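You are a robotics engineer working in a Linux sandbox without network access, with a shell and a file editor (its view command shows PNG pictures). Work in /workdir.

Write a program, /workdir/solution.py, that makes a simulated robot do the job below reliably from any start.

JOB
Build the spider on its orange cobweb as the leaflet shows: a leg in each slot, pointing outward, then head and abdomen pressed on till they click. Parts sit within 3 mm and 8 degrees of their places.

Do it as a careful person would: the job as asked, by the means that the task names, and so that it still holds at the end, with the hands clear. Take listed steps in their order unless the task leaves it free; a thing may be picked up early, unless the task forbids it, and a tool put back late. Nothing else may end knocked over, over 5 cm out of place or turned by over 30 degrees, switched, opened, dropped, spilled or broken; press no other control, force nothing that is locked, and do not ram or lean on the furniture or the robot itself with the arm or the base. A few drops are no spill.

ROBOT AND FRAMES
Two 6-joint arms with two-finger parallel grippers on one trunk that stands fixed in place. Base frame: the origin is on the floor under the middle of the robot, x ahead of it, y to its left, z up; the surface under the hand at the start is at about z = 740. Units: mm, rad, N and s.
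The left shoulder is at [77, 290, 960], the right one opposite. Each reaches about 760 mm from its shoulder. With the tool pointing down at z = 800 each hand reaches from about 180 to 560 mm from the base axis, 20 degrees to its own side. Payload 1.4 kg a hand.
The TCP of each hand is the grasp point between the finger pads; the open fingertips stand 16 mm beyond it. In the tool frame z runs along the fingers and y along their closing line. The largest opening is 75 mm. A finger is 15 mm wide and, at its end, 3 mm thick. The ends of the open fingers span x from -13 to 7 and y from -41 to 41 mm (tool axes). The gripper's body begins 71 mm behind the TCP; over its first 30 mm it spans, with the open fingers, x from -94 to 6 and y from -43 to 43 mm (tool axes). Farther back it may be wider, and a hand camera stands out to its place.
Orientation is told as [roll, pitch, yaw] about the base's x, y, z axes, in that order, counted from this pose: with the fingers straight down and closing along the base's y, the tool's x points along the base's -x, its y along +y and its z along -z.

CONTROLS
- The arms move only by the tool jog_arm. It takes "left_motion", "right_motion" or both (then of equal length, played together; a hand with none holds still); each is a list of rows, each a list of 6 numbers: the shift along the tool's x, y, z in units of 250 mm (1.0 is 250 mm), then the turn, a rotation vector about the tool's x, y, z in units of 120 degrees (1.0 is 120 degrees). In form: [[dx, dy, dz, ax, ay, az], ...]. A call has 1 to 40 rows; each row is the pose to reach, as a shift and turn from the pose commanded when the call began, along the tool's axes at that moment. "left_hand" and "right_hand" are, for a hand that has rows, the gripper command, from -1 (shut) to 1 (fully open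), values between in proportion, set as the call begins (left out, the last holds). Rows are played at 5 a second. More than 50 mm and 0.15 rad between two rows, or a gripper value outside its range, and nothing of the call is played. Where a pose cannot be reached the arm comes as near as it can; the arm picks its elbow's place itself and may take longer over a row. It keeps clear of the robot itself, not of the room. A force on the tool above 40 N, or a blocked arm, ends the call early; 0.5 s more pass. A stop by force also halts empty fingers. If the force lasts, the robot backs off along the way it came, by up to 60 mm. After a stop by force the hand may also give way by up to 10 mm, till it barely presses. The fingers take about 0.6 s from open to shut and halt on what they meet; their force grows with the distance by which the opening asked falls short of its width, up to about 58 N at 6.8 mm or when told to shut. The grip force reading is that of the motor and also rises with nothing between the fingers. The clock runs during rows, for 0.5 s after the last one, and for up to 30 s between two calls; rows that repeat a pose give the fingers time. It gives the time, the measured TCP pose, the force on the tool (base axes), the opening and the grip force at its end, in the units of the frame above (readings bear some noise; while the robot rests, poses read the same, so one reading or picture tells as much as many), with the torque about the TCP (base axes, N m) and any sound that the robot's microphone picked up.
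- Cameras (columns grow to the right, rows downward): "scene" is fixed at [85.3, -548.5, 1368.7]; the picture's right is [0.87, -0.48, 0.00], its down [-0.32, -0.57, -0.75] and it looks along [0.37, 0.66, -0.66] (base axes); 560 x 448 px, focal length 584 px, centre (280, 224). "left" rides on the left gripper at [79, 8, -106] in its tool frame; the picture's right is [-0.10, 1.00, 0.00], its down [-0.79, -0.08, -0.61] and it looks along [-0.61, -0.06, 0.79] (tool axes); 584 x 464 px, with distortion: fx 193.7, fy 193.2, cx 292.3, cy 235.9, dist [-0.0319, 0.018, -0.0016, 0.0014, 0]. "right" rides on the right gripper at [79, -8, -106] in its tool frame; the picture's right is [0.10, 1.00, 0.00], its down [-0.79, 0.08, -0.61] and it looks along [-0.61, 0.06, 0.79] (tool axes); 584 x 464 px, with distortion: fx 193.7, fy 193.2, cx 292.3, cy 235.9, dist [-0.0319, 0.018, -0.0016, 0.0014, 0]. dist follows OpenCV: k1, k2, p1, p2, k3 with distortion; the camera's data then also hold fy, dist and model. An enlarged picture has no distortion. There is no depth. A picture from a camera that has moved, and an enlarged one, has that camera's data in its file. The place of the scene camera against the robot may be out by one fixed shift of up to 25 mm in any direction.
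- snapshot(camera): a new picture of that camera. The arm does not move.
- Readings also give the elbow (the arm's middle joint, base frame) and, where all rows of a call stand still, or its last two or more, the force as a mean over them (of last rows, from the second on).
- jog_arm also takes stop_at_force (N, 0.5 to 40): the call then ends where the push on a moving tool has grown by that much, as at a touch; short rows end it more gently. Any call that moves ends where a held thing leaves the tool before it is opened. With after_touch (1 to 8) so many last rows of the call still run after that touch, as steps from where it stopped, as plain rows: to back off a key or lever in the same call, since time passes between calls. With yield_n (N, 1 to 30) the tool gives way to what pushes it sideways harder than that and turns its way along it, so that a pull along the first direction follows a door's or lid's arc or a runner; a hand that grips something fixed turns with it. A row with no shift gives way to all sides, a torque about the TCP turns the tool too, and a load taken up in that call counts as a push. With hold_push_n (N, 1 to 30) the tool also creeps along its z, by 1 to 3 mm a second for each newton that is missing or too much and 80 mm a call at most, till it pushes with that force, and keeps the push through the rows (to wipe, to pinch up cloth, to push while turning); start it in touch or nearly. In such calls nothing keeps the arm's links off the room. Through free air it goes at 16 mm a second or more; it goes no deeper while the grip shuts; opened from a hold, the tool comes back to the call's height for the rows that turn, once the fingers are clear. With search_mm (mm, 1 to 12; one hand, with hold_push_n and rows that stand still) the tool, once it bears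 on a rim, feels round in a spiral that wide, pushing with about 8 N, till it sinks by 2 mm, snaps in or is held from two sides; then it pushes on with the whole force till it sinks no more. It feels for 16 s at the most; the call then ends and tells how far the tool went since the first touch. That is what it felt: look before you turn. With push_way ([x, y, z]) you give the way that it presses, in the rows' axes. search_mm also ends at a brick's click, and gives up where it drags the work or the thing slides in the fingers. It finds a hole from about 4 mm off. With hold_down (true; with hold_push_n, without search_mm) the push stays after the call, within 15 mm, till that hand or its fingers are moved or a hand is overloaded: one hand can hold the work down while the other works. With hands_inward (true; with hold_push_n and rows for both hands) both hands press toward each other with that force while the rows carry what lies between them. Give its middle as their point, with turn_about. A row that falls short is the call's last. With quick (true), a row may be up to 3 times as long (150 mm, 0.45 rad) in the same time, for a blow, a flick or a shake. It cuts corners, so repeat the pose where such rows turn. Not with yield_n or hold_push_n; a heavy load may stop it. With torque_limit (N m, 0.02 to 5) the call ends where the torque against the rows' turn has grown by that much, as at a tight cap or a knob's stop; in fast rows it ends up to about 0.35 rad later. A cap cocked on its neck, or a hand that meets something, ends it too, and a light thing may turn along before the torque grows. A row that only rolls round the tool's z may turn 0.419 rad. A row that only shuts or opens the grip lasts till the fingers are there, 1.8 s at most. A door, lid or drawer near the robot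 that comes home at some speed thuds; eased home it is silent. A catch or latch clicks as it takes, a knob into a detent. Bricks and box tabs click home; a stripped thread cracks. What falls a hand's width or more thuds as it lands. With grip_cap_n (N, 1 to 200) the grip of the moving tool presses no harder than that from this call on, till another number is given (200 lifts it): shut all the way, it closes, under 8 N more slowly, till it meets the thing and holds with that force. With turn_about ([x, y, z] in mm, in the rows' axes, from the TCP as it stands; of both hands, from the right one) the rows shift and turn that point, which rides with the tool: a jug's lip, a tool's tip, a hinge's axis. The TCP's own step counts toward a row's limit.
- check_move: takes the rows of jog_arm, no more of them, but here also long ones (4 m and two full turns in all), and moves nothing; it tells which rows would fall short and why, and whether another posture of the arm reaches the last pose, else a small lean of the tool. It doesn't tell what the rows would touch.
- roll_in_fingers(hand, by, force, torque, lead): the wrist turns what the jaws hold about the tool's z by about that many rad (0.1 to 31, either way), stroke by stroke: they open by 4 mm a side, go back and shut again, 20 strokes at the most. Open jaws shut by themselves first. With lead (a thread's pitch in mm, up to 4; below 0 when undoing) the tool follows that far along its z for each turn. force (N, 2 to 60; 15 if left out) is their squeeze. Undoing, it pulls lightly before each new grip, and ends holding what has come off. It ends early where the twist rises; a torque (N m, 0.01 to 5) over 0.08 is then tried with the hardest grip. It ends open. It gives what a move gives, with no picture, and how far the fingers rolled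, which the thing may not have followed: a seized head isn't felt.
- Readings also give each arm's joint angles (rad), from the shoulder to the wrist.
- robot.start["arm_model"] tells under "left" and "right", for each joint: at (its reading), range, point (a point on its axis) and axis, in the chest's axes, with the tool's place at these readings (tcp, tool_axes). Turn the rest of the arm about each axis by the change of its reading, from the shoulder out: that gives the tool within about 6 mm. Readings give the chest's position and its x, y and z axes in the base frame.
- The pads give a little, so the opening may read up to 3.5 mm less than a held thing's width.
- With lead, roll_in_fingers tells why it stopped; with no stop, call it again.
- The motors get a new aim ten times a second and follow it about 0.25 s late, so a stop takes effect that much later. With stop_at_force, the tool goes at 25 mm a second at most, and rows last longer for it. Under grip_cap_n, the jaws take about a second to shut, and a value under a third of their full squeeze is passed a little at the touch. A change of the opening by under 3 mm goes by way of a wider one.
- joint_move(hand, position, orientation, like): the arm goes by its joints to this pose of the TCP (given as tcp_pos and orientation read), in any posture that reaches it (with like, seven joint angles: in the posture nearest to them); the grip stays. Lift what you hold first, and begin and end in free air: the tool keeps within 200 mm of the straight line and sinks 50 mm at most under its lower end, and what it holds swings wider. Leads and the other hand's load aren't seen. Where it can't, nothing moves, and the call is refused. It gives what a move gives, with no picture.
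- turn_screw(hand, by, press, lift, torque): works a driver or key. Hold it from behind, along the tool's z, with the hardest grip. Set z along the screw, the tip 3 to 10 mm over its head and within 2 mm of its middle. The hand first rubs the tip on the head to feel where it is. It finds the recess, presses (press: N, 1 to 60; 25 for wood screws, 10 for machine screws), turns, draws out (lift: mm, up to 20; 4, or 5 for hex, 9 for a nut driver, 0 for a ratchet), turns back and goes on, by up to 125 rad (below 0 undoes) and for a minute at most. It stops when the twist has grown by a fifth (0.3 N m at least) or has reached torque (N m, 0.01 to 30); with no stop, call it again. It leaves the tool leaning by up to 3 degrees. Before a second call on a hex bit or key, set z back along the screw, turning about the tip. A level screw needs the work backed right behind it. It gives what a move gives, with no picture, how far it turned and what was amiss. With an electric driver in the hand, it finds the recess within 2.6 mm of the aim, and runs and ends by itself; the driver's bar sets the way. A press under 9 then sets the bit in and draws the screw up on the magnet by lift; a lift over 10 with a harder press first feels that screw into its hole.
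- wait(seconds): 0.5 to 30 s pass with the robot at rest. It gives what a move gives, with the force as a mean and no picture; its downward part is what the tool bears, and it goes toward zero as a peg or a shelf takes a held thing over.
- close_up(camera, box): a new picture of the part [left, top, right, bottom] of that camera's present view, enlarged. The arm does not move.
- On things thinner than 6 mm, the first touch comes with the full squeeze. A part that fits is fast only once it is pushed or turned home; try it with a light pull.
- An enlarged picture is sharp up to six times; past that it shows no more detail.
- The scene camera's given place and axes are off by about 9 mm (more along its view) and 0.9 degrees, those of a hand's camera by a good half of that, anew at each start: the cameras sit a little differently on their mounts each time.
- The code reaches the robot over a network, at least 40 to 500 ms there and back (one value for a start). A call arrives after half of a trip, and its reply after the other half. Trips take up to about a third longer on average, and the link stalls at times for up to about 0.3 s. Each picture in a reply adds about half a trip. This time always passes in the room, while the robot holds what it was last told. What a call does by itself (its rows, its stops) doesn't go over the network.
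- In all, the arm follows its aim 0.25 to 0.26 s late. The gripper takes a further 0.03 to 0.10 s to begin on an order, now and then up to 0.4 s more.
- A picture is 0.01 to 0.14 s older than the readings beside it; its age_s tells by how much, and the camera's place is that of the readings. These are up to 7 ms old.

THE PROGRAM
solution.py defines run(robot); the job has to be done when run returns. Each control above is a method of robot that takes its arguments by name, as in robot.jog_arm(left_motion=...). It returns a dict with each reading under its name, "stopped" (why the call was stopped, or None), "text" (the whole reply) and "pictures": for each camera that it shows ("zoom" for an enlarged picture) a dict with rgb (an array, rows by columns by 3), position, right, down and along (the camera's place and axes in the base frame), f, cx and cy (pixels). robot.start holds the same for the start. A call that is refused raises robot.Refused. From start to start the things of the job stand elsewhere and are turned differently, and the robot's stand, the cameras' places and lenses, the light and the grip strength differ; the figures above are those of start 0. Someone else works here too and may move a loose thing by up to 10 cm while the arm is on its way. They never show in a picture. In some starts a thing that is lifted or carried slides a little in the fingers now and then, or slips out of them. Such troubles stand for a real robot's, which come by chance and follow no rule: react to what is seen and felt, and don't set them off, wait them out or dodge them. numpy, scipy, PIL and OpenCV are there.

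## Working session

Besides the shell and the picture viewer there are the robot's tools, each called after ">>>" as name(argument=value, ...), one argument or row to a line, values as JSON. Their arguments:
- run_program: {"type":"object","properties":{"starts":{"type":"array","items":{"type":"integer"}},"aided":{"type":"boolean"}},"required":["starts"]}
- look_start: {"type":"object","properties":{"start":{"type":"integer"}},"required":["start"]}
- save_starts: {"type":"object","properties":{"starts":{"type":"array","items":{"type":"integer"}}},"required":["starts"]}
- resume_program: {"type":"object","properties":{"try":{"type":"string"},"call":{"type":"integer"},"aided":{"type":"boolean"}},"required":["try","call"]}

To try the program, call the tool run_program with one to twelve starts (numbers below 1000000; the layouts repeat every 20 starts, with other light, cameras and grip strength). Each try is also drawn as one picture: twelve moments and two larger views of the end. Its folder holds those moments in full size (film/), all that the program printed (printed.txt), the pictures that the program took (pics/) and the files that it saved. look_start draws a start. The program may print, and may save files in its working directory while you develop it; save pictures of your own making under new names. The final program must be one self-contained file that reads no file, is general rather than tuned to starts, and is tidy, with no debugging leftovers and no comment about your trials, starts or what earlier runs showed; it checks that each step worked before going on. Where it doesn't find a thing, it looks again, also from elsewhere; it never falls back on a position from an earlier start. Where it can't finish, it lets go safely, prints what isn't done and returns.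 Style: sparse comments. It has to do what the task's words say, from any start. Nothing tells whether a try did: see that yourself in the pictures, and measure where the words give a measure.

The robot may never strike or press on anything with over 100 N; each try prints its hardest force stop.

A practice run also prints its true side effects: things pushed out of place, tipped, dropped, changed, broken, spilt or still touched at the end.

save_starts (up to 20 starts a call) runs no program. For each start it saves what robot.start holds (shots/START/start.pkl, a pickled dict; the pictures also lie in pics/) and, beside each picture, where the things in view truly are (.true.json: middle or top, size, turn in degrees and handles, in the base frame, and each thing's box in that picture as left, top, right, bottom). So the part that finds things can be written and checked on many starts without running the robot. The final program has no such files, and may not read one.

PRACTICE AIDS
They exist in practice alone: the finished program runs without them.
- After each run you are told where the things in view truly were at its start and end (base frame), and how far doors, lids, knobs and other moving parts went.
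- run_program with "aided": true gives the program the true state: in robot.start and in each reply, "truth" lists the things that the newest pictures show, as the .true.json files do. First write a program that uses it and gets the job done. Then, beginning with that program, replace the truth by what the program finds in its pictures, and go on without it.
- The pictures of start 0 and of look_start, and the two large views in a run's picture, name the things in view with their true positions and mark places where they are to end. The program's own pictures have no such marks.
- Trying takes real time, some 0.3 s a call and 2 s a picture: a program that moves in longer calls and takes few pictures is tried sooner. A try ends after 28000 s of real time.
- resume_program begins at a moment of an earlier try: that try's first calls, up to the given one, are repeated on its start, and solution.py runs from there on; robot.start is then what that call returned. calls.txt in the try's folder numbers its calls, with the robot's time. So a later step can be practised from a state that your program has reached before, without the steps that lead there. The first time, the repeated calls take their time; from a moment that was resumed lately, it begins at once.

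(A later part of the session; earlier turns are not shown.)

```bash
cd /workdir; cat src/c_models.py src/d_find.py
```

```text
# ---------------------------------------------------------------- the kit's parts (mm, origin on the table)

PLATE, DISC, NECK, PEG = 4.0, 23.75, 31.3, 40.5
POST_Y, POST = 62.0, 15.6
SLOT_R = 25.0
SLOTS = np.radians([230, 198, 166, 134, -50, -18, 14, 46])


def circle(r, z, n=48, phase=0.0):
    a = phase + 2 * np.pi * np.arange(n) / n
    return np.c_[r * np.cos(a), r * np.sin(a), np.full(n, float(z))]


def ring_marks(r, z, kind, n=48):
    u = circle(1, 0, n)
    return marks(circle(r, z, n), np.cross(EZ, u), u, kind)


def polygon(V, kind, gap, trim=1.0):
    return [segment(a, b, np.cross(b - a, EZ), kind, gap, trim) for a, b in zip(V, np.roll(V, -1, 0))]


def chosen(group, ok):
    return group[0][ok], group[1][ok], group[2][ok], group[3]


def behind_body(X, eye):
    hidden = np.zeros(len(X), bool)
    for y, r, top in ((0, 36, DISC), (0, 17.5, NECK), (0, 8, PEG), (POST_Y, 13.5, POST), (POST_Y, 8, POST + 9)):
        a = X[:, :2] - [0, y]
        d = (eye[:2] - X[:, :2]) * np.clip((top - X[:, 2]) / (eye[2] - X[:, 2]), 0, 1)[:, None]
        s = np.clip(-(a * d).sum(1) / ((d * d).sum(1) + 1e-9), 0, 1)
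        hidden |= (np.linalg.norm(a + s[:, None] * d, axis=1) < r) & (X[:, 2] < top - 1)
    return hidden


def web_threads():
    groups, sag = [], 1 - np.array([0, 0.116, 0.169, 0.169, 0.116, 0])
    for a in (15 + 30 * np.arange(12)) * DEG:
        u = np.array([np.cos(a), np.sin(a), 0])
        r = (np.arange(3, 7)[:, None] + [0.3, 0.55, 0.75]).reshape(-1, 1) * 94 / 7
        groups.append(marks(r * u + PLATE * EZ, u, np.cross(EZ, u), "thread"))
        b = a + np.arange(6) * 6 * DEG
        for r in np.arange(3, 8) * 94 / 7:
            V = np.c_[r * sag * np.cos(b), r * sag * np.sin(b), np.full(6, PLATE)]
            d = unit(np.diff(V, axis=0))
            groups.append(marks((V[1:] + V[:-1]) / 2, d, np.cross(EZ, d), "thread"))
    return merged(groups)[0]


THREADS = web_threads()
RIM = merged(polygon(circle(100, PLATE, 12, 15 * DEG), "orange", 8, 5))[0]
SLOT_RIMS = merged([g for a in SLOTS for g in polygon(
    np.array([[-5.3, -3.3, DISC], [5.3, -3.3, DISC], [5.3, 3.3, DISC], [-5.3, 3.3, DISC]]) @ rot(EZ * a).T
    + SLOT_R * rot(EZ * a)[:, 0], "any", 2.5)])[0]


def disc_edge(eye):
    g = ring_marks(34.2, DISC, "purple")
    return chosen(g, ((eye - g[0]) * g[2]).sum(1) < 0)


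def web_outline(eye):
    return [ring_marks(98.3, PLATE - 1, "orange", 90), disc_edge(eye)]


def web_model(eye):
    far = chosen(RIM, ((eye - RIM[0]) * RIM[2]).sum(1) < 0)
    return [chosen(g, ~behind_body(g[0], eye)) for g in (THREADS, far)] + [disc_edge(eye)]


def web_and_slots(eye):
    return web_model(eye) + [chosen(SLOT_RIMS, ~behind_body(SLOT_RIMS[0], eye))]



def silhouette(V, eye, kind, n):
    """Outline of the convex body with the corners V."""
    v = unit(V.mean(0) - eye)
    e = unit(np.cross(v, [0.3, 1, 0.1]))
    P = (V - eye) @ np.c_[e, np.cross(v, e)] / ((V - eye) @ v)[:, None]
    rim = cv2.convexHull((P * 1000).astype(np.float32), returnPoints=False).ravel()
    angle = np.arctan2(P[rim, 1], P[rim, 0])
    X = np.stack([np.interp(np.arange(n) * 2 * np.pi / n, angle, c, period=2 * np.pi) for c in V[rim].T], 1)
    Y = (X - eye) / ((X - eye) @ v)[:, None]
    along = unit(np.roll(Y, -1, 0) - np.roll(Y, 1, 0))
    return marks(X, along, np.cross(along, v), kind)


def box_edges(low, high, eye, kind, crease, gap):
    corner, groups = np.array([low, high], float), []
    for i, j, k in ((0, 1, 2), (1, 2, 0), (2, 0, 1)):
        for s, t in itertools.product((0, 1), repeat=2):
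            ends = corner.copy()
            ends[:, j], ends[:, k] = corner[s, j], corner[t, k]
            m, n = np.eye(3)[j] * (2 * s - 1), np.eye(3)[k] * (2 * t - 1)
            v = unit(eye - ends.mean(0))
            if (m @ v) * (n @ v) < 0:
                groups.append(segment(*ends, m + n, kind, gap, 1.0))
            elif crease and min(m @ v, n @ v) > 0.1:
                groups.append(segment(*ends, m + n, crease, gap, 1.0))
    return groups


def box_depth(X, low, high):
    return np.maximum(np.subtract(low, X), X - np.asarray(high)).max(-1)


# A leg's origin lies under its tab, level with its foot; x points outward.
TAB = (-4.84, -3.0, 8.5), (4.84, 3.0, 26.7)
HIP, KNEE, ANKLE, FOOT = np.array([[3.3, 0, 23.8], [30.2, 0, 59.4], [54.0, 0, 29.3], [61.7, 0, 2.2]])
LIMBS = ((HIP, KNEE, (3.95, 3.95), (4.25, 4.25)), (KNEE, ANKLE, (4.36, 3.08), (4.0, 4.0)),
         (ANKLE, FOOT, (3.14, 2.35), (3.94, 3.01)))
RACK = (-9.05, -77.9, 0.0), (9.05, 77.9, 18.5)
BERTHS = (-63.0, -21.0, 21.0, 63.0)
ROUNDING = 2.5


def leg_depth(X):
    d = box_depth(X, *TAB)
    for a, b, radius, half in LIMBS:
        Y = X * [1, 0, 1] - a
        t = np.clip(Y @ (b - a) / ((b - a) @ (b - a)), 0, 1)
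        u = np.linalg.norm(Y - t[..., None] * (b - a), axis=-1) - np.interp(t, (0, 1), radius)
        w = np.abs(X[..., 1]) - np.interp(t, (0, 1), half)
        d = np.minimum(d, np.hypot(np.maximum(u + ROUNDING, 0), np.maximum(w + ROUNDING, 0)) - ROUNDING)
    return d


def limb_skin(m, radius, half):
    flat_part = (np.reshape(radius, (-1, 1)) - ROUNDING) * m * [1, 0, 1] / np.sqrt(1.003 - m[:, 1:2] ** 2)
    return flat_part + (np.reshape(half, (-1, 1)) - ROUNDING) * np.tanh(m[:, 1:2] * 20) * EY + ROUNDING * m


def in_sight(group, eye, depth, start=0.0):
    X = group[0]
    line = X[:, None] + np.arange(start, 70, 2.0)[None, :, None] * unit(eye - X)[:, None]
    return chosen(group, depth(line).min(1) > -0.3)


def leg_model(eye):
    groups = box_edges(*TAB, eye, "black", None, 1.1)
    t = np.linspace(0.15, 0.85, 12)
    for a, b, radius, half in LIMBS:
        C = a + t[:, None] * (b - a)
        m = unit(np.cross(b - a, eye - C))
        for s in (m, -m):
            skin = limb_skin(s, np.interp(t, (0, 1), radius), np.interp(t, (0, 1), half))
            groups.append(marks(C + skin, unit(b - a), s, "black"))
    for c, radius, half in ((KNEE, 5.77, 4.42), (FOOT, 2.35, 3.01)):
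        v = unit(eye - c)
        e = unit(np.cross(v, EY + 0.01))
        m = circle(1, 0, 16)[:, :2] @ [e, np.cross(v, e)]
        groups.append(marks(c + limb_skin(m, radius, half), np.cross(v, m), m, "black"))
    return [in_sight(merged(groups)[0], eye, leg_depth, -70)]


def rack_model(berths):
    def model(eye):
        groups = box_edges(*RACK, eye, "wood", "wood", 3.3)
        for y in berths:
            X, along, out, kind = leg_model(eye - y * EY)[0]
            groups.append(in_sight((X + y * EY, along, out, kind), eye, lambda Y: box_depth(Y, *RACK)))
        return merged(groups)
    return model


# Head and abdomen face their -y.
QUARTER = np.linspace(0, 1.5, 16)
HEAD = np.vstack([circle(23.3, 0, 64)]
                 + [circle(23.3 * np.cos(a) ** 1.17, 12.5 + 14.5 * np.sin(a) ** 1.17, 64) for a in QUARTER])
BALL = np.vstack([circle(np.cos(a), np.sin(a), 64) for a in np.r_[-QUARTER, QUARTER]])
BELLY, BELLY_Z = np.array([25.0, 31.0, 22.46]), 19.54
ABDOMEN = BALL * BELLY + BELLY_Z * EZ


def head_eye(side, azimuth, r, z, rise, radius, height):
    turn = rot(EZ * (side * azimuth - 90) * DEG)
    R = turn @ rot(EY * (90 - rise) * DEG)
    return (BALL[BALL[:, 2] >= 0][::3] * [radius, radius, height]) @ R.T + turn @ [r, 0, z], R[:, 2]


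def belly_spot(y, half_x, half_y):
    S = circle(1, 0, 20) * [half_x, half_y, 0] + y * EY
    S[:, 2] = BELLY[2] * np.sqrt(1 - ((S / BELLY) ** 2).sum(1))
    n = unit(S.mean(0) / BELLY ** 2)
    return S + BELLY_Z * EZ + 0.45 * n, n


EYES = [head_eye(s, *size) for s in (1, -1)
        for size in ((22.3, 21.57, 16.6, 41, 5.12, 3.33), (50.6, 20.12, 18.75, 49, 2.86, 2.19))]
SPOTS = [belly_spot(*s) for s in ((-16.2, 4.35, 2.59), (-5.0, 6.97, 4.49), (8.09, 8.77, 5.78), (20.24, 5.75, 3.18))]


def head_model(eye, kind="dusky"):
    eyes = [silhouette(V, eye, "lime", 20) for V, n in EYES if n @ unit(eye - V[0]) > 0.15]
    return merged([silhouette(HEAD, eye, kind, 90)] + eyes)


def abdomen_model(eye, kind="black"):
    spots = [marks(S, np.roll(S, 1, 0) - np.roll(S, -1, 0), S - S.mean(0), "orange")
             for S, n in SPOTS if n @ unit(eye - S[0]) > 0.25]
    return merged([silhouette(ABDOMEN, eye, kind, 100)] + spots)


# One finger in the tool's axes, y counted from its inner face: the edge toward the camera and the far edge.
FINGER_NEAR = np.array([[6.8, 2.63, 15.66], [7.17, 7.52, -12.83], [7.48, 18.67, -40.0], [7.7, 28.0, -62.0]])
FINGER_FAR = np.array([[-4.9, -0.07, 14.04], [-22.2, 0.38, -4.97], [-52.4, 2.47, -40.0], [-90.0, 4.0, -62.0]])


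def both_fingers(V, width):
    return [(V + width / 2 * EY) * [1, s, 1] for s in (1, -1)]


def finger_model(width):
    groups = []
    for s, near, far in zip((1, -1), both_fingers(FINGER_NEAR, width), both_fingers(FINGER_FAR, width)):
        groups += [segment(near[i], near[i + 1], s * EY, "black", 2, 1.5) for i in (0, 1)]
        groups += [segment(far[i], far[i + 1], -s * EY, "black", 2, 1.0) for i in (0, 1)]
        tip = near[0] + np.linspace(0.4, 0.6, 9)[:, None] * [-1.64, -2.63 * s, 0.34]
        groups.append(marks(tip, EY, EZ + EX, "black"))
    groups = merged(groups)
    return lambda eye: groups


# ---------------------------------------------------------------- bulk, for keeping clear

def beads(V, gap):
    return np.vstack([np.linspace(a, b, int(norm(b - a) / gap) + 2) for a, b in zip(V[:-1], V[1:])])


def lattice(x, y, z):
    return np.array(list(itertools.product(x, y, z)), float)


def hand_bulk(width):
    edges = (FINGER_NEAR, FINGER_NEAR * [1, 0, 1], FINGER_FAR, FINGER_FAR + 3 * EY, (FINGER_NEAR + FINGER_FAR) / 2)
    fingers = both_fingers(np.vstack([beads(V, 6) for V in edges]), width)
    body = lattice(np.linspace(-94, 6, 6), np.linspace(-50, 50, 6), (-68, -101))
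    camera = lattice((35, 65, 100), (-28, 0, 28), (-88, -125))
    return np.vstack(fingers + [body, camera, circle(36, -170, 12) - 43 * EX])


LEG_SPINE = beads(np.array([[0, 0, 12], [0, 0, 22], HIP, KNEE, ANKLE, FOOT]), 4)
LEG_BULK = np.vstack([LEG_SPINE + 4.3 * d for d in (EX, -EX, EY, -EY, EZ)] + [KNEE + 5.8 * BALL[::97]])
RACK_BULK = lattice((-9, 0, 9), np.linspace(-78, 78, 32), (9, 18.5))
BULK = {
    "web": np.vstack([circle(r, PLATE, 2 * r // 3) for r in range(40, 101, 10)]
                     + [circle(34, 14), circle(34, DISC), circle(26, DISC), circle(17, NECK, 24), circle(7, PEG, 8),
                        circle(12, POST, 16) + POST_Y * EY, circle(7, POST + 9, 8) + POST_Y * EY]),
    "head": HEAD[::5],
    "abdomen": ABDOMEN[::5],
}


# ---------------------------------------------------------------- finding things anywhere in a picture

CELL = 3.0
FIELD = lattice(np.arange(90, 790, CELL), np.arange(-450, 450, CELL), (TABLE,)).reshape(234, 300, 3)


def colour_at(view, T, X, test):
    """A colour test at those model points that show in the picture."""
    Y = apply(T, X)
    uv = view.project(Y)
    ok = view.inside(uv) & (Y[:, 2] > 20)
    return test(view.sample(uv[ok])) if ok.any() else np.zeros(0)


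def scan(view, camera, template, turns=(0,), keep=3, floor=0.3):
    """Places on the table that best match template, a list of (image, model points, weight)."""
    plans, rim = {}, 34

    def plan(k, z):
        if (k, z) not in plans:
            Y = apply(inv(camera), FIELD + z * EZ)
            uv = view.project(Y).astype(np.float32)
            seen = view.inside(uv) & (Y[..., 2] > 20)
            plans[k, z] = cv2.remap(np.float32(template[k][0]), uv, None, cv2.INTER_LINEAR) * seen
        return plans[k, z]

    rows, columns = FIELD.shape[0] - 2 * rim, FIELD.shape[1] - 2 * rim
    score = np.zeros((len(turns), rows, columns), np.float32)
    for layer, turn in zip(score, turns):
        for k, (_, X, weight) in enumerate(template):
            for x, y, z in X @ rot(EZ * turn).T:
                i, j = rim + int(round(x / CELL)), rim + int(round(y / CELL))
                layer += np.float32(weight / len(X)) * plan(k, 6 * round(z / 6))[i:i + rows, j:j + columns]
    cells, found = FIELD[rim:-rim, rim:-rim], []
    while len(found) < keep and score.max() > floor:
        t, i, j = np.unravel_index(np.argmax(score), score.shape)
        found.append(inv(camera) @ flat(*cells[i, j, :2], turns[t]))
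        score[:, np.linalg.norm(cells - cells[i, j], axis=-1) < 50] = 0
    return found


def darkness(view, size):
    """How much darker each pixel is than the surroundings, for things up to size pixels wide."""
    level = cv2.GaussianBlur(bright(view.rgb), (0, 0), 0.7)
    around = cv2.morphologyEx(level, cv2.MORPH_CLOSE, np.ones((size, size), np.uint8))
    return ramp(level / (around + 1), 0.75, 0.5)


def on_table(camera, r, slack=25):
    T = camera @ r.T
    return abs(T[2, 3] - TABLE) < slack and tilt(T) < 8 * DEG


def pixels(view, T, mm):
    return [int(np.clip(r * view.f[0] / norm(T[:3, 3]), 3, 60)) for r in mm]


def settle_web(view, T, sigma):
    """Fits the outline, then the threads; the heading is right but for a multiple of 30 degrees."""
    T = fit(view, web_outline, T, sigma, reaches=pixels(view, T, (22, 14, 8, 4))).T
    turns = [T @ flat(0, 0, a * DEG, 0) for a in range(-15, 15, 3)]
    reach = min(12, *pixels(view, T, (3,)))
    S = max((fit(view, web_model, S, sigma, reaches=(reach,)) for S in turns), key=lambda r: r.hits).T
    return fit(view, web_model, S, sigma, reaches=(reach, reach, 4, 3, 3))


def post_side(view, T):
    spot = np.vstack([circle(r, POST, 8) for r in (3, 8)]) + POST_Y * EY
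    turns = [T @ flat(0, 0, k * 30 * DEG, 0) for k in range(12)]
    score = np.array([colour_at(view, S, spot, lambda c: purple(c) - 0.5 * orange(c)).sum() / len(spot)
                      - behind_body(spot - POST_Y * EY + apply(inv(T) @ S, POST_Y * EY) + 12 * EZ, inv(T)[:3, 3]).mean()
                      for S in turns])
    best, second = np.argsort(-score)[:2]
    return turns[best] if score[best] > 0.35 and score[best] > score[second] + 0.3 else None


def spot_web(view, camera):
    return scan(view, camera, [(purple(view.rgb), np.vstack([circle(8, DISC, 4), circle(28, 18, 12)]), 0.5),
                               (orange(view.rgb), np.vstack([circle(70, 0, 12), circle(86, 0, 12)]), 0.5)], floor=0.45)


def spot_racks(view, camera):
    thin, spine = darkness(view, 15), beads(np.array([HIP + 0.3 * (KNEE - HIP), KNEE, ANKLE, FOOT]), 14)
    legs = np.vstack([spine + y * EY for y in BERTHS])
    gaps = np.vstack([spine[::2] + y * EY for y in (-84, -42, 0, 42, 84)])
    bar = lattice((-3,), (-73, -42, 0, 42, 73), (18,))
    return scan(view, camera, [(thin, legs, 0.8), (thin, gaps, -0.6), (wood(view.rgb), bar, 0.2)],
                np.arange(0, 360, 6) * DEG, keep=4, floor=0.4)


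def spot_head(view, camera):
    skin, web = purple(view.rgb), orange(view.rgb) * (1 - wood(view.rgb))
    return scan(view, camera, [(skin + lime(view.rgb), circle(16, 12, 12), 0.6), (skin, circle(7, 12, 6), 0.4),
                               (skin, circle(34, 12, 16), -1.0), (web, circle(40, 12, 16), -0.4)], floor=0.4)


def spot_abdomen(view, camera):
    dark = darkness(view, 71)
    spots = orange(view.rgb) * (1 - wood(view.rgb))
    return scan(view, camera, [(dark, np.vstack([circle(9, 18, 6), circle(19, 18, 12)]), 1.0),
                               (spots, lattice((-6, 0, 6), (-6, 0, 6), (42,)), 0.4),
                               (dark, circle(46, 18, 16), -0.7)], keep=4, floor=0.4)


def face_points(name, eye):
    if name == "head":
        return [V[::9] * 0.5 + V.mean(0) * 0.5 + n for V, n in EYES if n @ unit(eye - V[0]) > 0.1], lime
    return [S * 0.7 + S.mean(0) * 0.3 for S, n in SPOTS if n @ unit(eye - S[0]) > 0.2], orange


MODELS = {"head": head_model, "abdomen": abdomen_model}


def settle_part(view, name, T, sigma):
    """Fits head or abdomen from a guess of its place alone."""
    model = MODELS[name]
    rim = lambda eye: [g for g in model(eye) if g[3] in ("dusky", "black")]
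    S = search(view, rim, T, sigma, 14).T
    S = fit(view, rim, S, sigma, T, pixels(view, T, (6, 3, 1))).T
    turns = [S @ flat(0, 0, a * DEG, 0) for a in range(0, 360, 6)]
    score = []
    for S in turns:
        patches, test = face_points(name, inv(S)[:3, 3])
        score.append(sum((colour_at(view, S, X, test) - 0.4).sum() / len(X) for X in patches))
    score = np.array(score)
    tops = [k for k in np.argsort(-score) if score[k] >= max(score[k - 1], score[(k + 1) % len(turns)])][:3]
    fits = [fit(view, model, turns[k], sigma, reaches=pixels(view, T, (5, 4, 2, 1, 0, 0))) for k in tops]
    return max(fits, key=lambda r: r.hits)
```

```bash
cd /workdir; cat src/e_chain.py src/f_arm.py src/g_look.py
```

```text
# ---------------------------------------------------------------- kinematics

class Chain:
    """Closed form of one arm: swing, shoulder, elbow, wrist, side and roll."""

    def __init__(self, model, chest):
        point = np.array(model["point"], float) + chest
        axis = unit(np.array(model["axis"][6], float))
        hub = point[6] + axis * ((point[5] - point[6]) @ axis)
        upper, fore = point[3] - point[1], point[4] - point[3]
        self.base = np.r_[point[0, :2], point[1, 2]]
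        self.offset = norm(point[1] - self.base)
        self.upper, self.fore, self.link = norm(upper), norm(fore), norm(hub - point[4])
        self.hub = np.array(model["tool_axes"], float) @ (hub - np.array(model["tcp"]) - chest)
        crook = model["at"][3] - np.arccos(unit(upper) @ unit(fore))
        span = np.array(model["range"], float)
        self.range = np.array([(-2.0, 2.0), span[1], (-1.0, span[3, 1] - crook), span[4] + crook,
                               span[5] - np.pi / 2, span[6]])

    def tool(self, q):
        T = pose(self.base, rot(EZ * q[0])) @ pose(self.offset * EX, rot(EY * q[1]))
        T = T @ pose(self.upper * EZ, rot(EY * q[2])) @ pose(self.fore * EZ, rot(EY * q[3]))
        return T @ pose(self.link * EZ, rot(EX * q[4]) @ rot(EZ * q[5])) @ pose(-self.hub)

    def solve(self, T):
        """Joint angles for any number of poses, and the room left to a limit (rad, or 100 mm of reach)."""
        hub = T[..., :3, 3] + T[..., :3, :3] @ self.hub - self.base
        swing = np.arctan2(hub[..., 1], hub[..., 0])
        c, s = np.cos(swing)[..., None], np.sin(swing)[..., None]
        out, across = c * T[..., 0, :3] + s * T[..., 1, :3], c * T[..., 1, :3] - s * T[..., 0, :3]
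        pitch = np.arctan2(out[..., 2], T[..., 2, 2]) % (2 * np.pi)
        r = np.hypot(hub[..., 0], hub[..., 1]) - self.offset - self.link * np.sin(pitch)
        z = hub[..., 2] - self.link * np.cos(pitch)
        far = np.hypot(r, z)
        elbow = np.arccos(np.clip((far ** 2 - self.upper ** 2 - self.fore ** 2) / (2 * self.upper * self.fore), -1, 1))
        shoulder = np.arctan2(r, z) - np.arctan2(self.fore * np.sin(elbow), self.upper + self.fore * np.cos(elbow))
        q = np.stack([swing, shoulder, elbow, pitch - shoulder - elbow, -np.arcsin(np.clip(across[..., 2], -1, 1)),
                      np.arctan2(across[..., 0], across[..., 1])], -1)
        return q, (self.upper + self.fore - far) / 100

    def room(self, T, slack=0.0):
        q, reach = self.solve(T)
        q = q - slack
        return np.minimum(np.minimum(q - self.range[:, 0], self.range[:, 1] - q).min(-1), reach)

    def offset_by(self, T, dq):
        q = self.solve(T)[0]
        return self.tool(q + dq) @ inv(self.tool(q)) @ T


# ---------------------------------------------------------------- one arm with its camera

ROW = np.r_[np.full(3, 250.0), np.full(3, 120 * DEG)]
CRUISE = TABLE + 140


class Trouble(Exception):
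    pass


class Link:
    """The robot, with its latest readings."""

    def __init__(self, robot):
        self.robot, self.readings = robot, dict(robot.start)

    def call(self, control, **arguments):
        reply = getattr(self.robot, control)(**arguments)
        self.readings.update(reply)
        return reply


class Arm:
    def __init__(self, link, name):
        start = link.readings
        self.link, self.name, self.side = link, name, 1 if name == "left" else -1
        self.chain = Chain(start["arm_model"][name], np.array(start["chest position"], float))
        self.offsets, self.gain, self.calibrated = np.zeros(6), np.ones(3), False
        self.lens = View(start["pictures"][name])
        self.mount = inv(self.read) @ camera_pose(start["pictures"][name])
        self.command = self.read

    def reading(self, key):
        return np.array(self.link.readings[f"{self.name}_{key}"], float)

    @property
    def read(self):
        return pose(self.reading("tcp_pos"), Rotation.from_euler("xyz", self.reading("orientation")).as_matrix() @ DOWN)

    @property
    def tool(self):
        return self.chain.offset_by(self.read, self.offsets)

    @property
    def aim(self):
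        return self.chain.offset_by(self.command, self.offsets)

    @property
    def camera(self):
        return self.tool @ self.mount

    @property
    def width(self):
        return float(self.reading("width"))

    def room(self, T):
        return self.chain.room(T, self.offsets)

    def eased(self, T, room=0.08):
        """T, tipped as little as needed to be within easy reach."""
        axis = rot(EZ * self.chain.solve(T)[0][0])[:, 1]
        tips = [pose(T[:3, 3], rot(axis * a * DEG) @ T[:3, :3]) for a in sorted(range(-40, 41, 2), key=abs)]
        return tips[int(np.argmax(np.minimum(self.room(np.array(tips)), room)))]

    def line(self, A, B, step):
        """Poses from A to B: straight, but drawn in where that would overstretch the arm."""
        (a, b), ends = self.chain.solve(np.array([A, B]))
        n = int(max(1, np.ceil(norm(B[:3, 3] - A[:3, 3]) / step), np.ceil(np.abs(b - a)[[0, 4, 5]].sum() / 0.11),
                    np.ceil(abs((b - a)[1:4].sum()) / 0.06)))
        path = []
        for t in np.arange(1, n + 1) / n:
            T = pose(A[:3, 3] + t * (B[:3, 3] - A[:3, 3]), self.chain.tool(a + t * (b - a))[:3, :3])
            q, reach = self.chain.solve(T)
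            lack = min(0.12, ends[0] + t * (ends[1] - ends[0])) - reach
            path.append(shifted(T, -105 * max(0.0, lack) * rot(EZ * q[0])[:, 0]))
        return path

    def play(self, poses, opening=None, **options):
        poses = [self.chain.offset_by(T, -self.offsets) for T in poses]
        options[self.name + "_motion"] = [(untwist(inv(self.command) @ T) / ROW).tolist() for T in poses]
        if opening is not None:
            options[self.name + "_hand"] = float(np.clip(opening / 37.5 - 1, -1, 1))
        reply = self.link.call("jog_arm", **options)
        lag = untwist(inv(poses[-1]) @ self.read)
        lost = reply["stopped"] or "hold_push_n" in options or norm(lag / spread(6, 2.5)) > 1
        self.command = self.read if lost else poses[-1] @ twist(0.25 * lag)
        return reply

    def move(self, *goals, step=25.0, opening=None):
        """Goes through the goals in free air."""
        path = [self.aim]
        for T in goals:
            path += self.line(path[-1], T, step)
        for k in range(1, len(path), 39):
            piece = path[k:k + 39]
            if norm(untwist(inv(self.aim) @ piece[0]) / spread(48, 8.4)) > 1.3:
                raise Trouble(f"the {self.name} arm fell short")
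            stopped = self.play(piece + piece[-1:], opening)["stopped"]
            opening = None
            if stopped:
                raise Trouble(f"the {self.name} arm was stopped: {stopped}")

    def press(self, force, rows):
        """Sinks till it bears on something with that force."""
        return self.play([self.aim] * rows, hold_push_n=force, push_way=(self.aim[:3, :3].T @ -EZ).tolist())

    def rise(self, mm):
        self.move(shifted(self.aim, mm * EZ), step=8)

    def overhead(self, T):
        return self.eased(shifted(T, EZ * max(0.0, CRUISE - T[2, 3])))

    def travel(self, T, opening=None):
        """Up, across and down to T."""
        if opening is not None and abs(opening - self.width) < 1:
            opening = None
        self.move(self.overhead(self.aim), self.overhead(T), opening=opening)
        self.move(T, step=15)

    def park(self):
        T = pose((250, 390 * self.side, 960), facing(0))
        if norm(self.tool[:3, 3] - T[:3, 3]) > 60:
            self.move(self.overhead(self.aim), self.eased(T), step=35)

    def grip(self, opening):
        return self.play([self.aim] * 4, opening)

    def picture(self, at=None, radius=0.0, masked=True):
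        """The whole view, or an enlargement round the point at."""
        if at is None:
            pic = self.link.call("snapshot", camera=self.name)["pictures"][self.name]
        else:
            p = apply(inv(self.camera), at)
            size = np.array([self.lens.w, self.lens.h])
            half = size / 2 * np.clip(2 * radius * self.lens.f[0] * norm(p) / max(p[2], 20) ** 2 / size[1], 1 / 6, 0.9)
            middle = np.clip(self.lens.project(p), half + 1, size - half - 1)
            box = [int(round(v)) for v in np.r_[middle - half, middle + half]]
            pic = self.link.call("close_up", camera=self.name, box=box)["pictures"]["zoom"]
        view = View(pic, self.gain)
        if masked:
            view.mask = self.own_shape(view)
        return view

    def own_shape(self, view):
        mask = np.zeros((view.h, view.w), np.uint8)
        finger = np.stack([FINGER_NEAR, FINGER_NEAR * [1, 0, 1], FINGER_FAR], 1)
        pieces = [V for i in range(3) for V in both_fingers(finger[i:i + 2].reshape(-1, 3), self.width + 0.6)]
        for V in pieces + [lattice((-94, 8), (-58, 58), (-60, -104)), lattice((-80, -8), (-34, 34), (-100, -135))]:
            uv = np.clip(view.project(apply(inv(self.mount), V)), -3000, 3000)
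            cv2.fillConvexPoly(mask, cv2.convexHull(np.round(uv).astype(np.int32)), 1)
        return cv2.dilate(mask, np.ones((5, 5), np.uint8))

    def calibrate(self):
        """Finds where the camera really sits from the outline of the open fingers."""
        view = self.picture(apply(self.tool, (7, 0, -4)), 47, masked=False)
        model, T, way = finger_model(self.width), inv(self.mount), unit(self.mount[:3, 3])
        guesses = [search(view, model, T @ pose(d * way), spread(8, 0.4), 16, keep=3).T for d in (-12, -6, 0, 6, 12)]
        r = max((fit(view, model, S, spread(6, 0.4), T) for S in guesses), key=lambda r: r.hits)
        if r.share > 0.55:
            self.mount, self.calibrated = inv(r.T), True


class Chart:
    """Where things stand. Sightings of the web and the racks also teach the arms their joint offsets."""

    MARKS = ("web", "rack0", "rack1")

    def __init__(self, arms):
        self.arms, self.things = arms, {}
        self.cov = np.diag(np.r_[np.tile(np.array([0.8, 1.5, 2, 2.5, 2, 3]) * DEG, 2), np.ones(9)] ** 2)

    def index(self, name):
        return 12 + 3 * self.MARKS.index(name) + np.arange(3)

    def put(self, name, T):
        self.things[name] = levelled(T)
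        if name in self.MARKS:
            self.loosen(name, 60, 20)

    def loosen(self, name, mm, deg):
        k = self.index(name)
        self.cov[k, k] += spread(mm, deg)[[0, 1, 5]] ** 2

    def sighted(self, arm, name, r):
        seen = arm.camera @ r.T
        if name not in self.things:
            self.put(name, seen)

        def gap(A, B):
            return np.r_[A[:3, 3] - B[:3, 3], rotvec(A[:3, :3] @ B[:3, :3].T)]

        joints = 6 * self.arms.index(arm) + np.arange(6)
        self.cov[joints, joints] += (0.12 * DEG) ** 2
        H = np.zeros((6, len(self.cov)))
        for k, dq in zip(joints, np.eye(6) * 1e-4):
            H[:, k] = gap(seen, arm.chain.offset_by(arm.read, arm.offsets + dq) @ arm.mount @ r.T) / 1e-4
        H[[0, 1, 5], self.index(name)] = 1
        turn, lever = np.kron(np.eye(2), seen[:3, :3]), np.eye(6)
        lever[:3, 3:] = np.cross(np.eye(3), seen[:3, 3] - arm.tool[:3, 3]).T
        noise = turn @ r.cov @ turn.T + lever @ np.diag(spread(1.2, 0.3) ** 2) @ lever.T
        surprise = gap(seen, self.things[name])
        if name == "web" and surprise @ np.linalg.solve(H @ self.cov @ H.T + noise, surprise) > 30:
            self.loosen(name, 30, 10)
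        K = self.cov @ H.T @ np.linalg.inv(H @ self.cov @ H.T + noise)
        x = K @ surprise
        self.cov = self.cov - K @ H @ self.cov
        for k, a in enumerate(self.arms):
            a.offsets = a.offsets + x[6 * k:6 * k + 6]
        for mark in set(self.MARKS) & set(self.things):
            T, d = self.things[mark], x[self.index(mark)]
            self.things[mark] = flat(T[0, 3] + d[0], T[1, 3] + d[1], heading(T) + d[2])


# ---------------------------------------------------------------- looking for the kit

RACKS = ("rack0", "rack1")
PARTS = ("head", "abdomen")
# x, y, z of the left hand, its heading and its lean in degrees; the right hand mirrors them.
LOOKOUTS = ((285, 125, 1050, -12, 20), (300, 140, 990, -10, 0), (400, 110, 980, -10, 22), (420, 170, 960, -80, 10),
            (330, 230, 970, -25, 10))


class Scout:
    def __init__(self, robot):
        self.link = Link(robot)
        self.arms = [Arm(self.link, name) for name in HANDS]
        self.chart = Chart(self.arms)
        self.things = self.chart.things
        self.racked = {}

    def balance(self, arm, view):
        """Takes the camera's colour cast from the palest things in its view."""
        c = view.rgb[(view.mask == 0) & (bright(view.rgb) < 250)]
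        white = np.median(c[c.min(1) >= np.percentile(c.min(1), 88)], 0)
        arm.gain = arm.gain * np.array([1.07, 1.0, 0.94]) * white.mean() / white

    def find_web(self, arm, view):
        for T in spot_web(view, arm.camera):
            r = fit(view, web_outline, T, spread(25, 4), reaches=pixels(view, T, (22, 14, 8, 4)))
            if r.share < 0.25 or not on_table(arm.camera, r, 70):
                continue
            near = arm.picture((arm.camera @ r.T)[:3, 3], 112)
            r = settle_web(near, r.T, spread(25, 4))
            T = post_side(near, r.T)
            if r.share > 0.4 and r.hits > 100 and T is not None and on_table(arm.camera, r, 45):
                self.chart.sighted(arm, "web", fit(near, web_and_slots, T, spread(25, 4), reaches=(3, 3)))
                return True
        return False

    def find_racks(self, arm, view):
        model, sigma = rack_model(BERTHS), spread(15, (2, 2, 6))
        for T in spot_racks(view, arm.camera):
            free = [n for n in RACKS if n not in self.things]
            middle = apply(arm.camera @ T, 20 * EX + 25 * EZ)
            if not free or any(norm(middle[:2] - self.things[n][:2, 3]) < 110 for n in RACKS if n not in free):
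                continue
            near = arm.picture(middle, 110)
            guesses = [T @ pose(y * EY) for y in (0, -42, 42)]
            r = max((search(near, model, S, sigma, 14, (0, -4, 4), enough=0.6) for S in guesses), key=lambda r: r.hits)
            r = fit(near, model, r.T, sigma, reaches=(5, 3, 3))
            filled = [colour_at(near, r.T, LEG_SPINE[8:] + y * EY, lambda c: ramp(bright(c), 130, 100)) for y in BERTHS]
            if r.share > 0.4 and on_table(arm.camera, r) and all(len(f) > 8 and f.mean() > 0.6 for f in filled):
                self.chart.sighted(arm, free[0], r)
                self.racked[free[0]] = list(BERTHS)

    def find_part(self, arm, view, name):
        sigma = spread((20, 20, 4), (1, 1, 20))
        for T in (spot_head if name == "head" else spot_abdomen)(view, arm.camera):
            p = (arm.camera @ T)[:3, 3]
            if any(norm(p[:2] - S[:2, 3]) < (90 if n == "web" else 30) for n, S in self.things.items()):
                continue
            if settle_part(view, name, T, sigma).share < 0.3:
                continue
            r = settle_part(arm.picture(p + 15 * EZ, 55), name, T, sigma)
            if r.share > 0.45 and on_table(arm.camera, r, 12):
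                self.chart.put(name, arm.camera @ r.T)
                return

    def survey(self, wanted):
        """Looks from one place after another till all that is wanted is on the chart."""
        for x, y, z, yaw, lean in LOOKOUTS:
            for arm in self.arms:
                if all(n in self.things for n in wanted) and all(a.calibrated for a in self.arms):
                    return
                self.make_way(arm)
                T = pose((x, y * arm.side, z), facing(yaw * arm.side * DEG, lean * DEG))
                fresh = not arm.calibrated
                arm.move(arm.overhead(arm.aim), arm.eased(T), step=35, opening=75 if fresh else None)
                if fresh:
                    arm.calibrate()
                    if not arm.calibrated:
                        continue
                view = arm.picture()
                if fresh:
                    self.balance(arm, view)
                    view.rgb *= np.float32(arm.gain)
                if fresh or "web" not in self.things:
                    self.find_web(arm, view)
                if not all(n in self.things for n in RACKS):
                    self.find_racks(arm, view)
                for name in PARTS:
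                    if name in wanted and name not in self.things:
                        self.find_part(arm, view, name)
        missing = [n for n in wanted if n not in self.things]
        if missing:
            raise Trouble("could not find: " + ", ".join(missing))

    def make_way(self, arm):
        for other in self.arms:
            if other is not arm:
                other.park()
```

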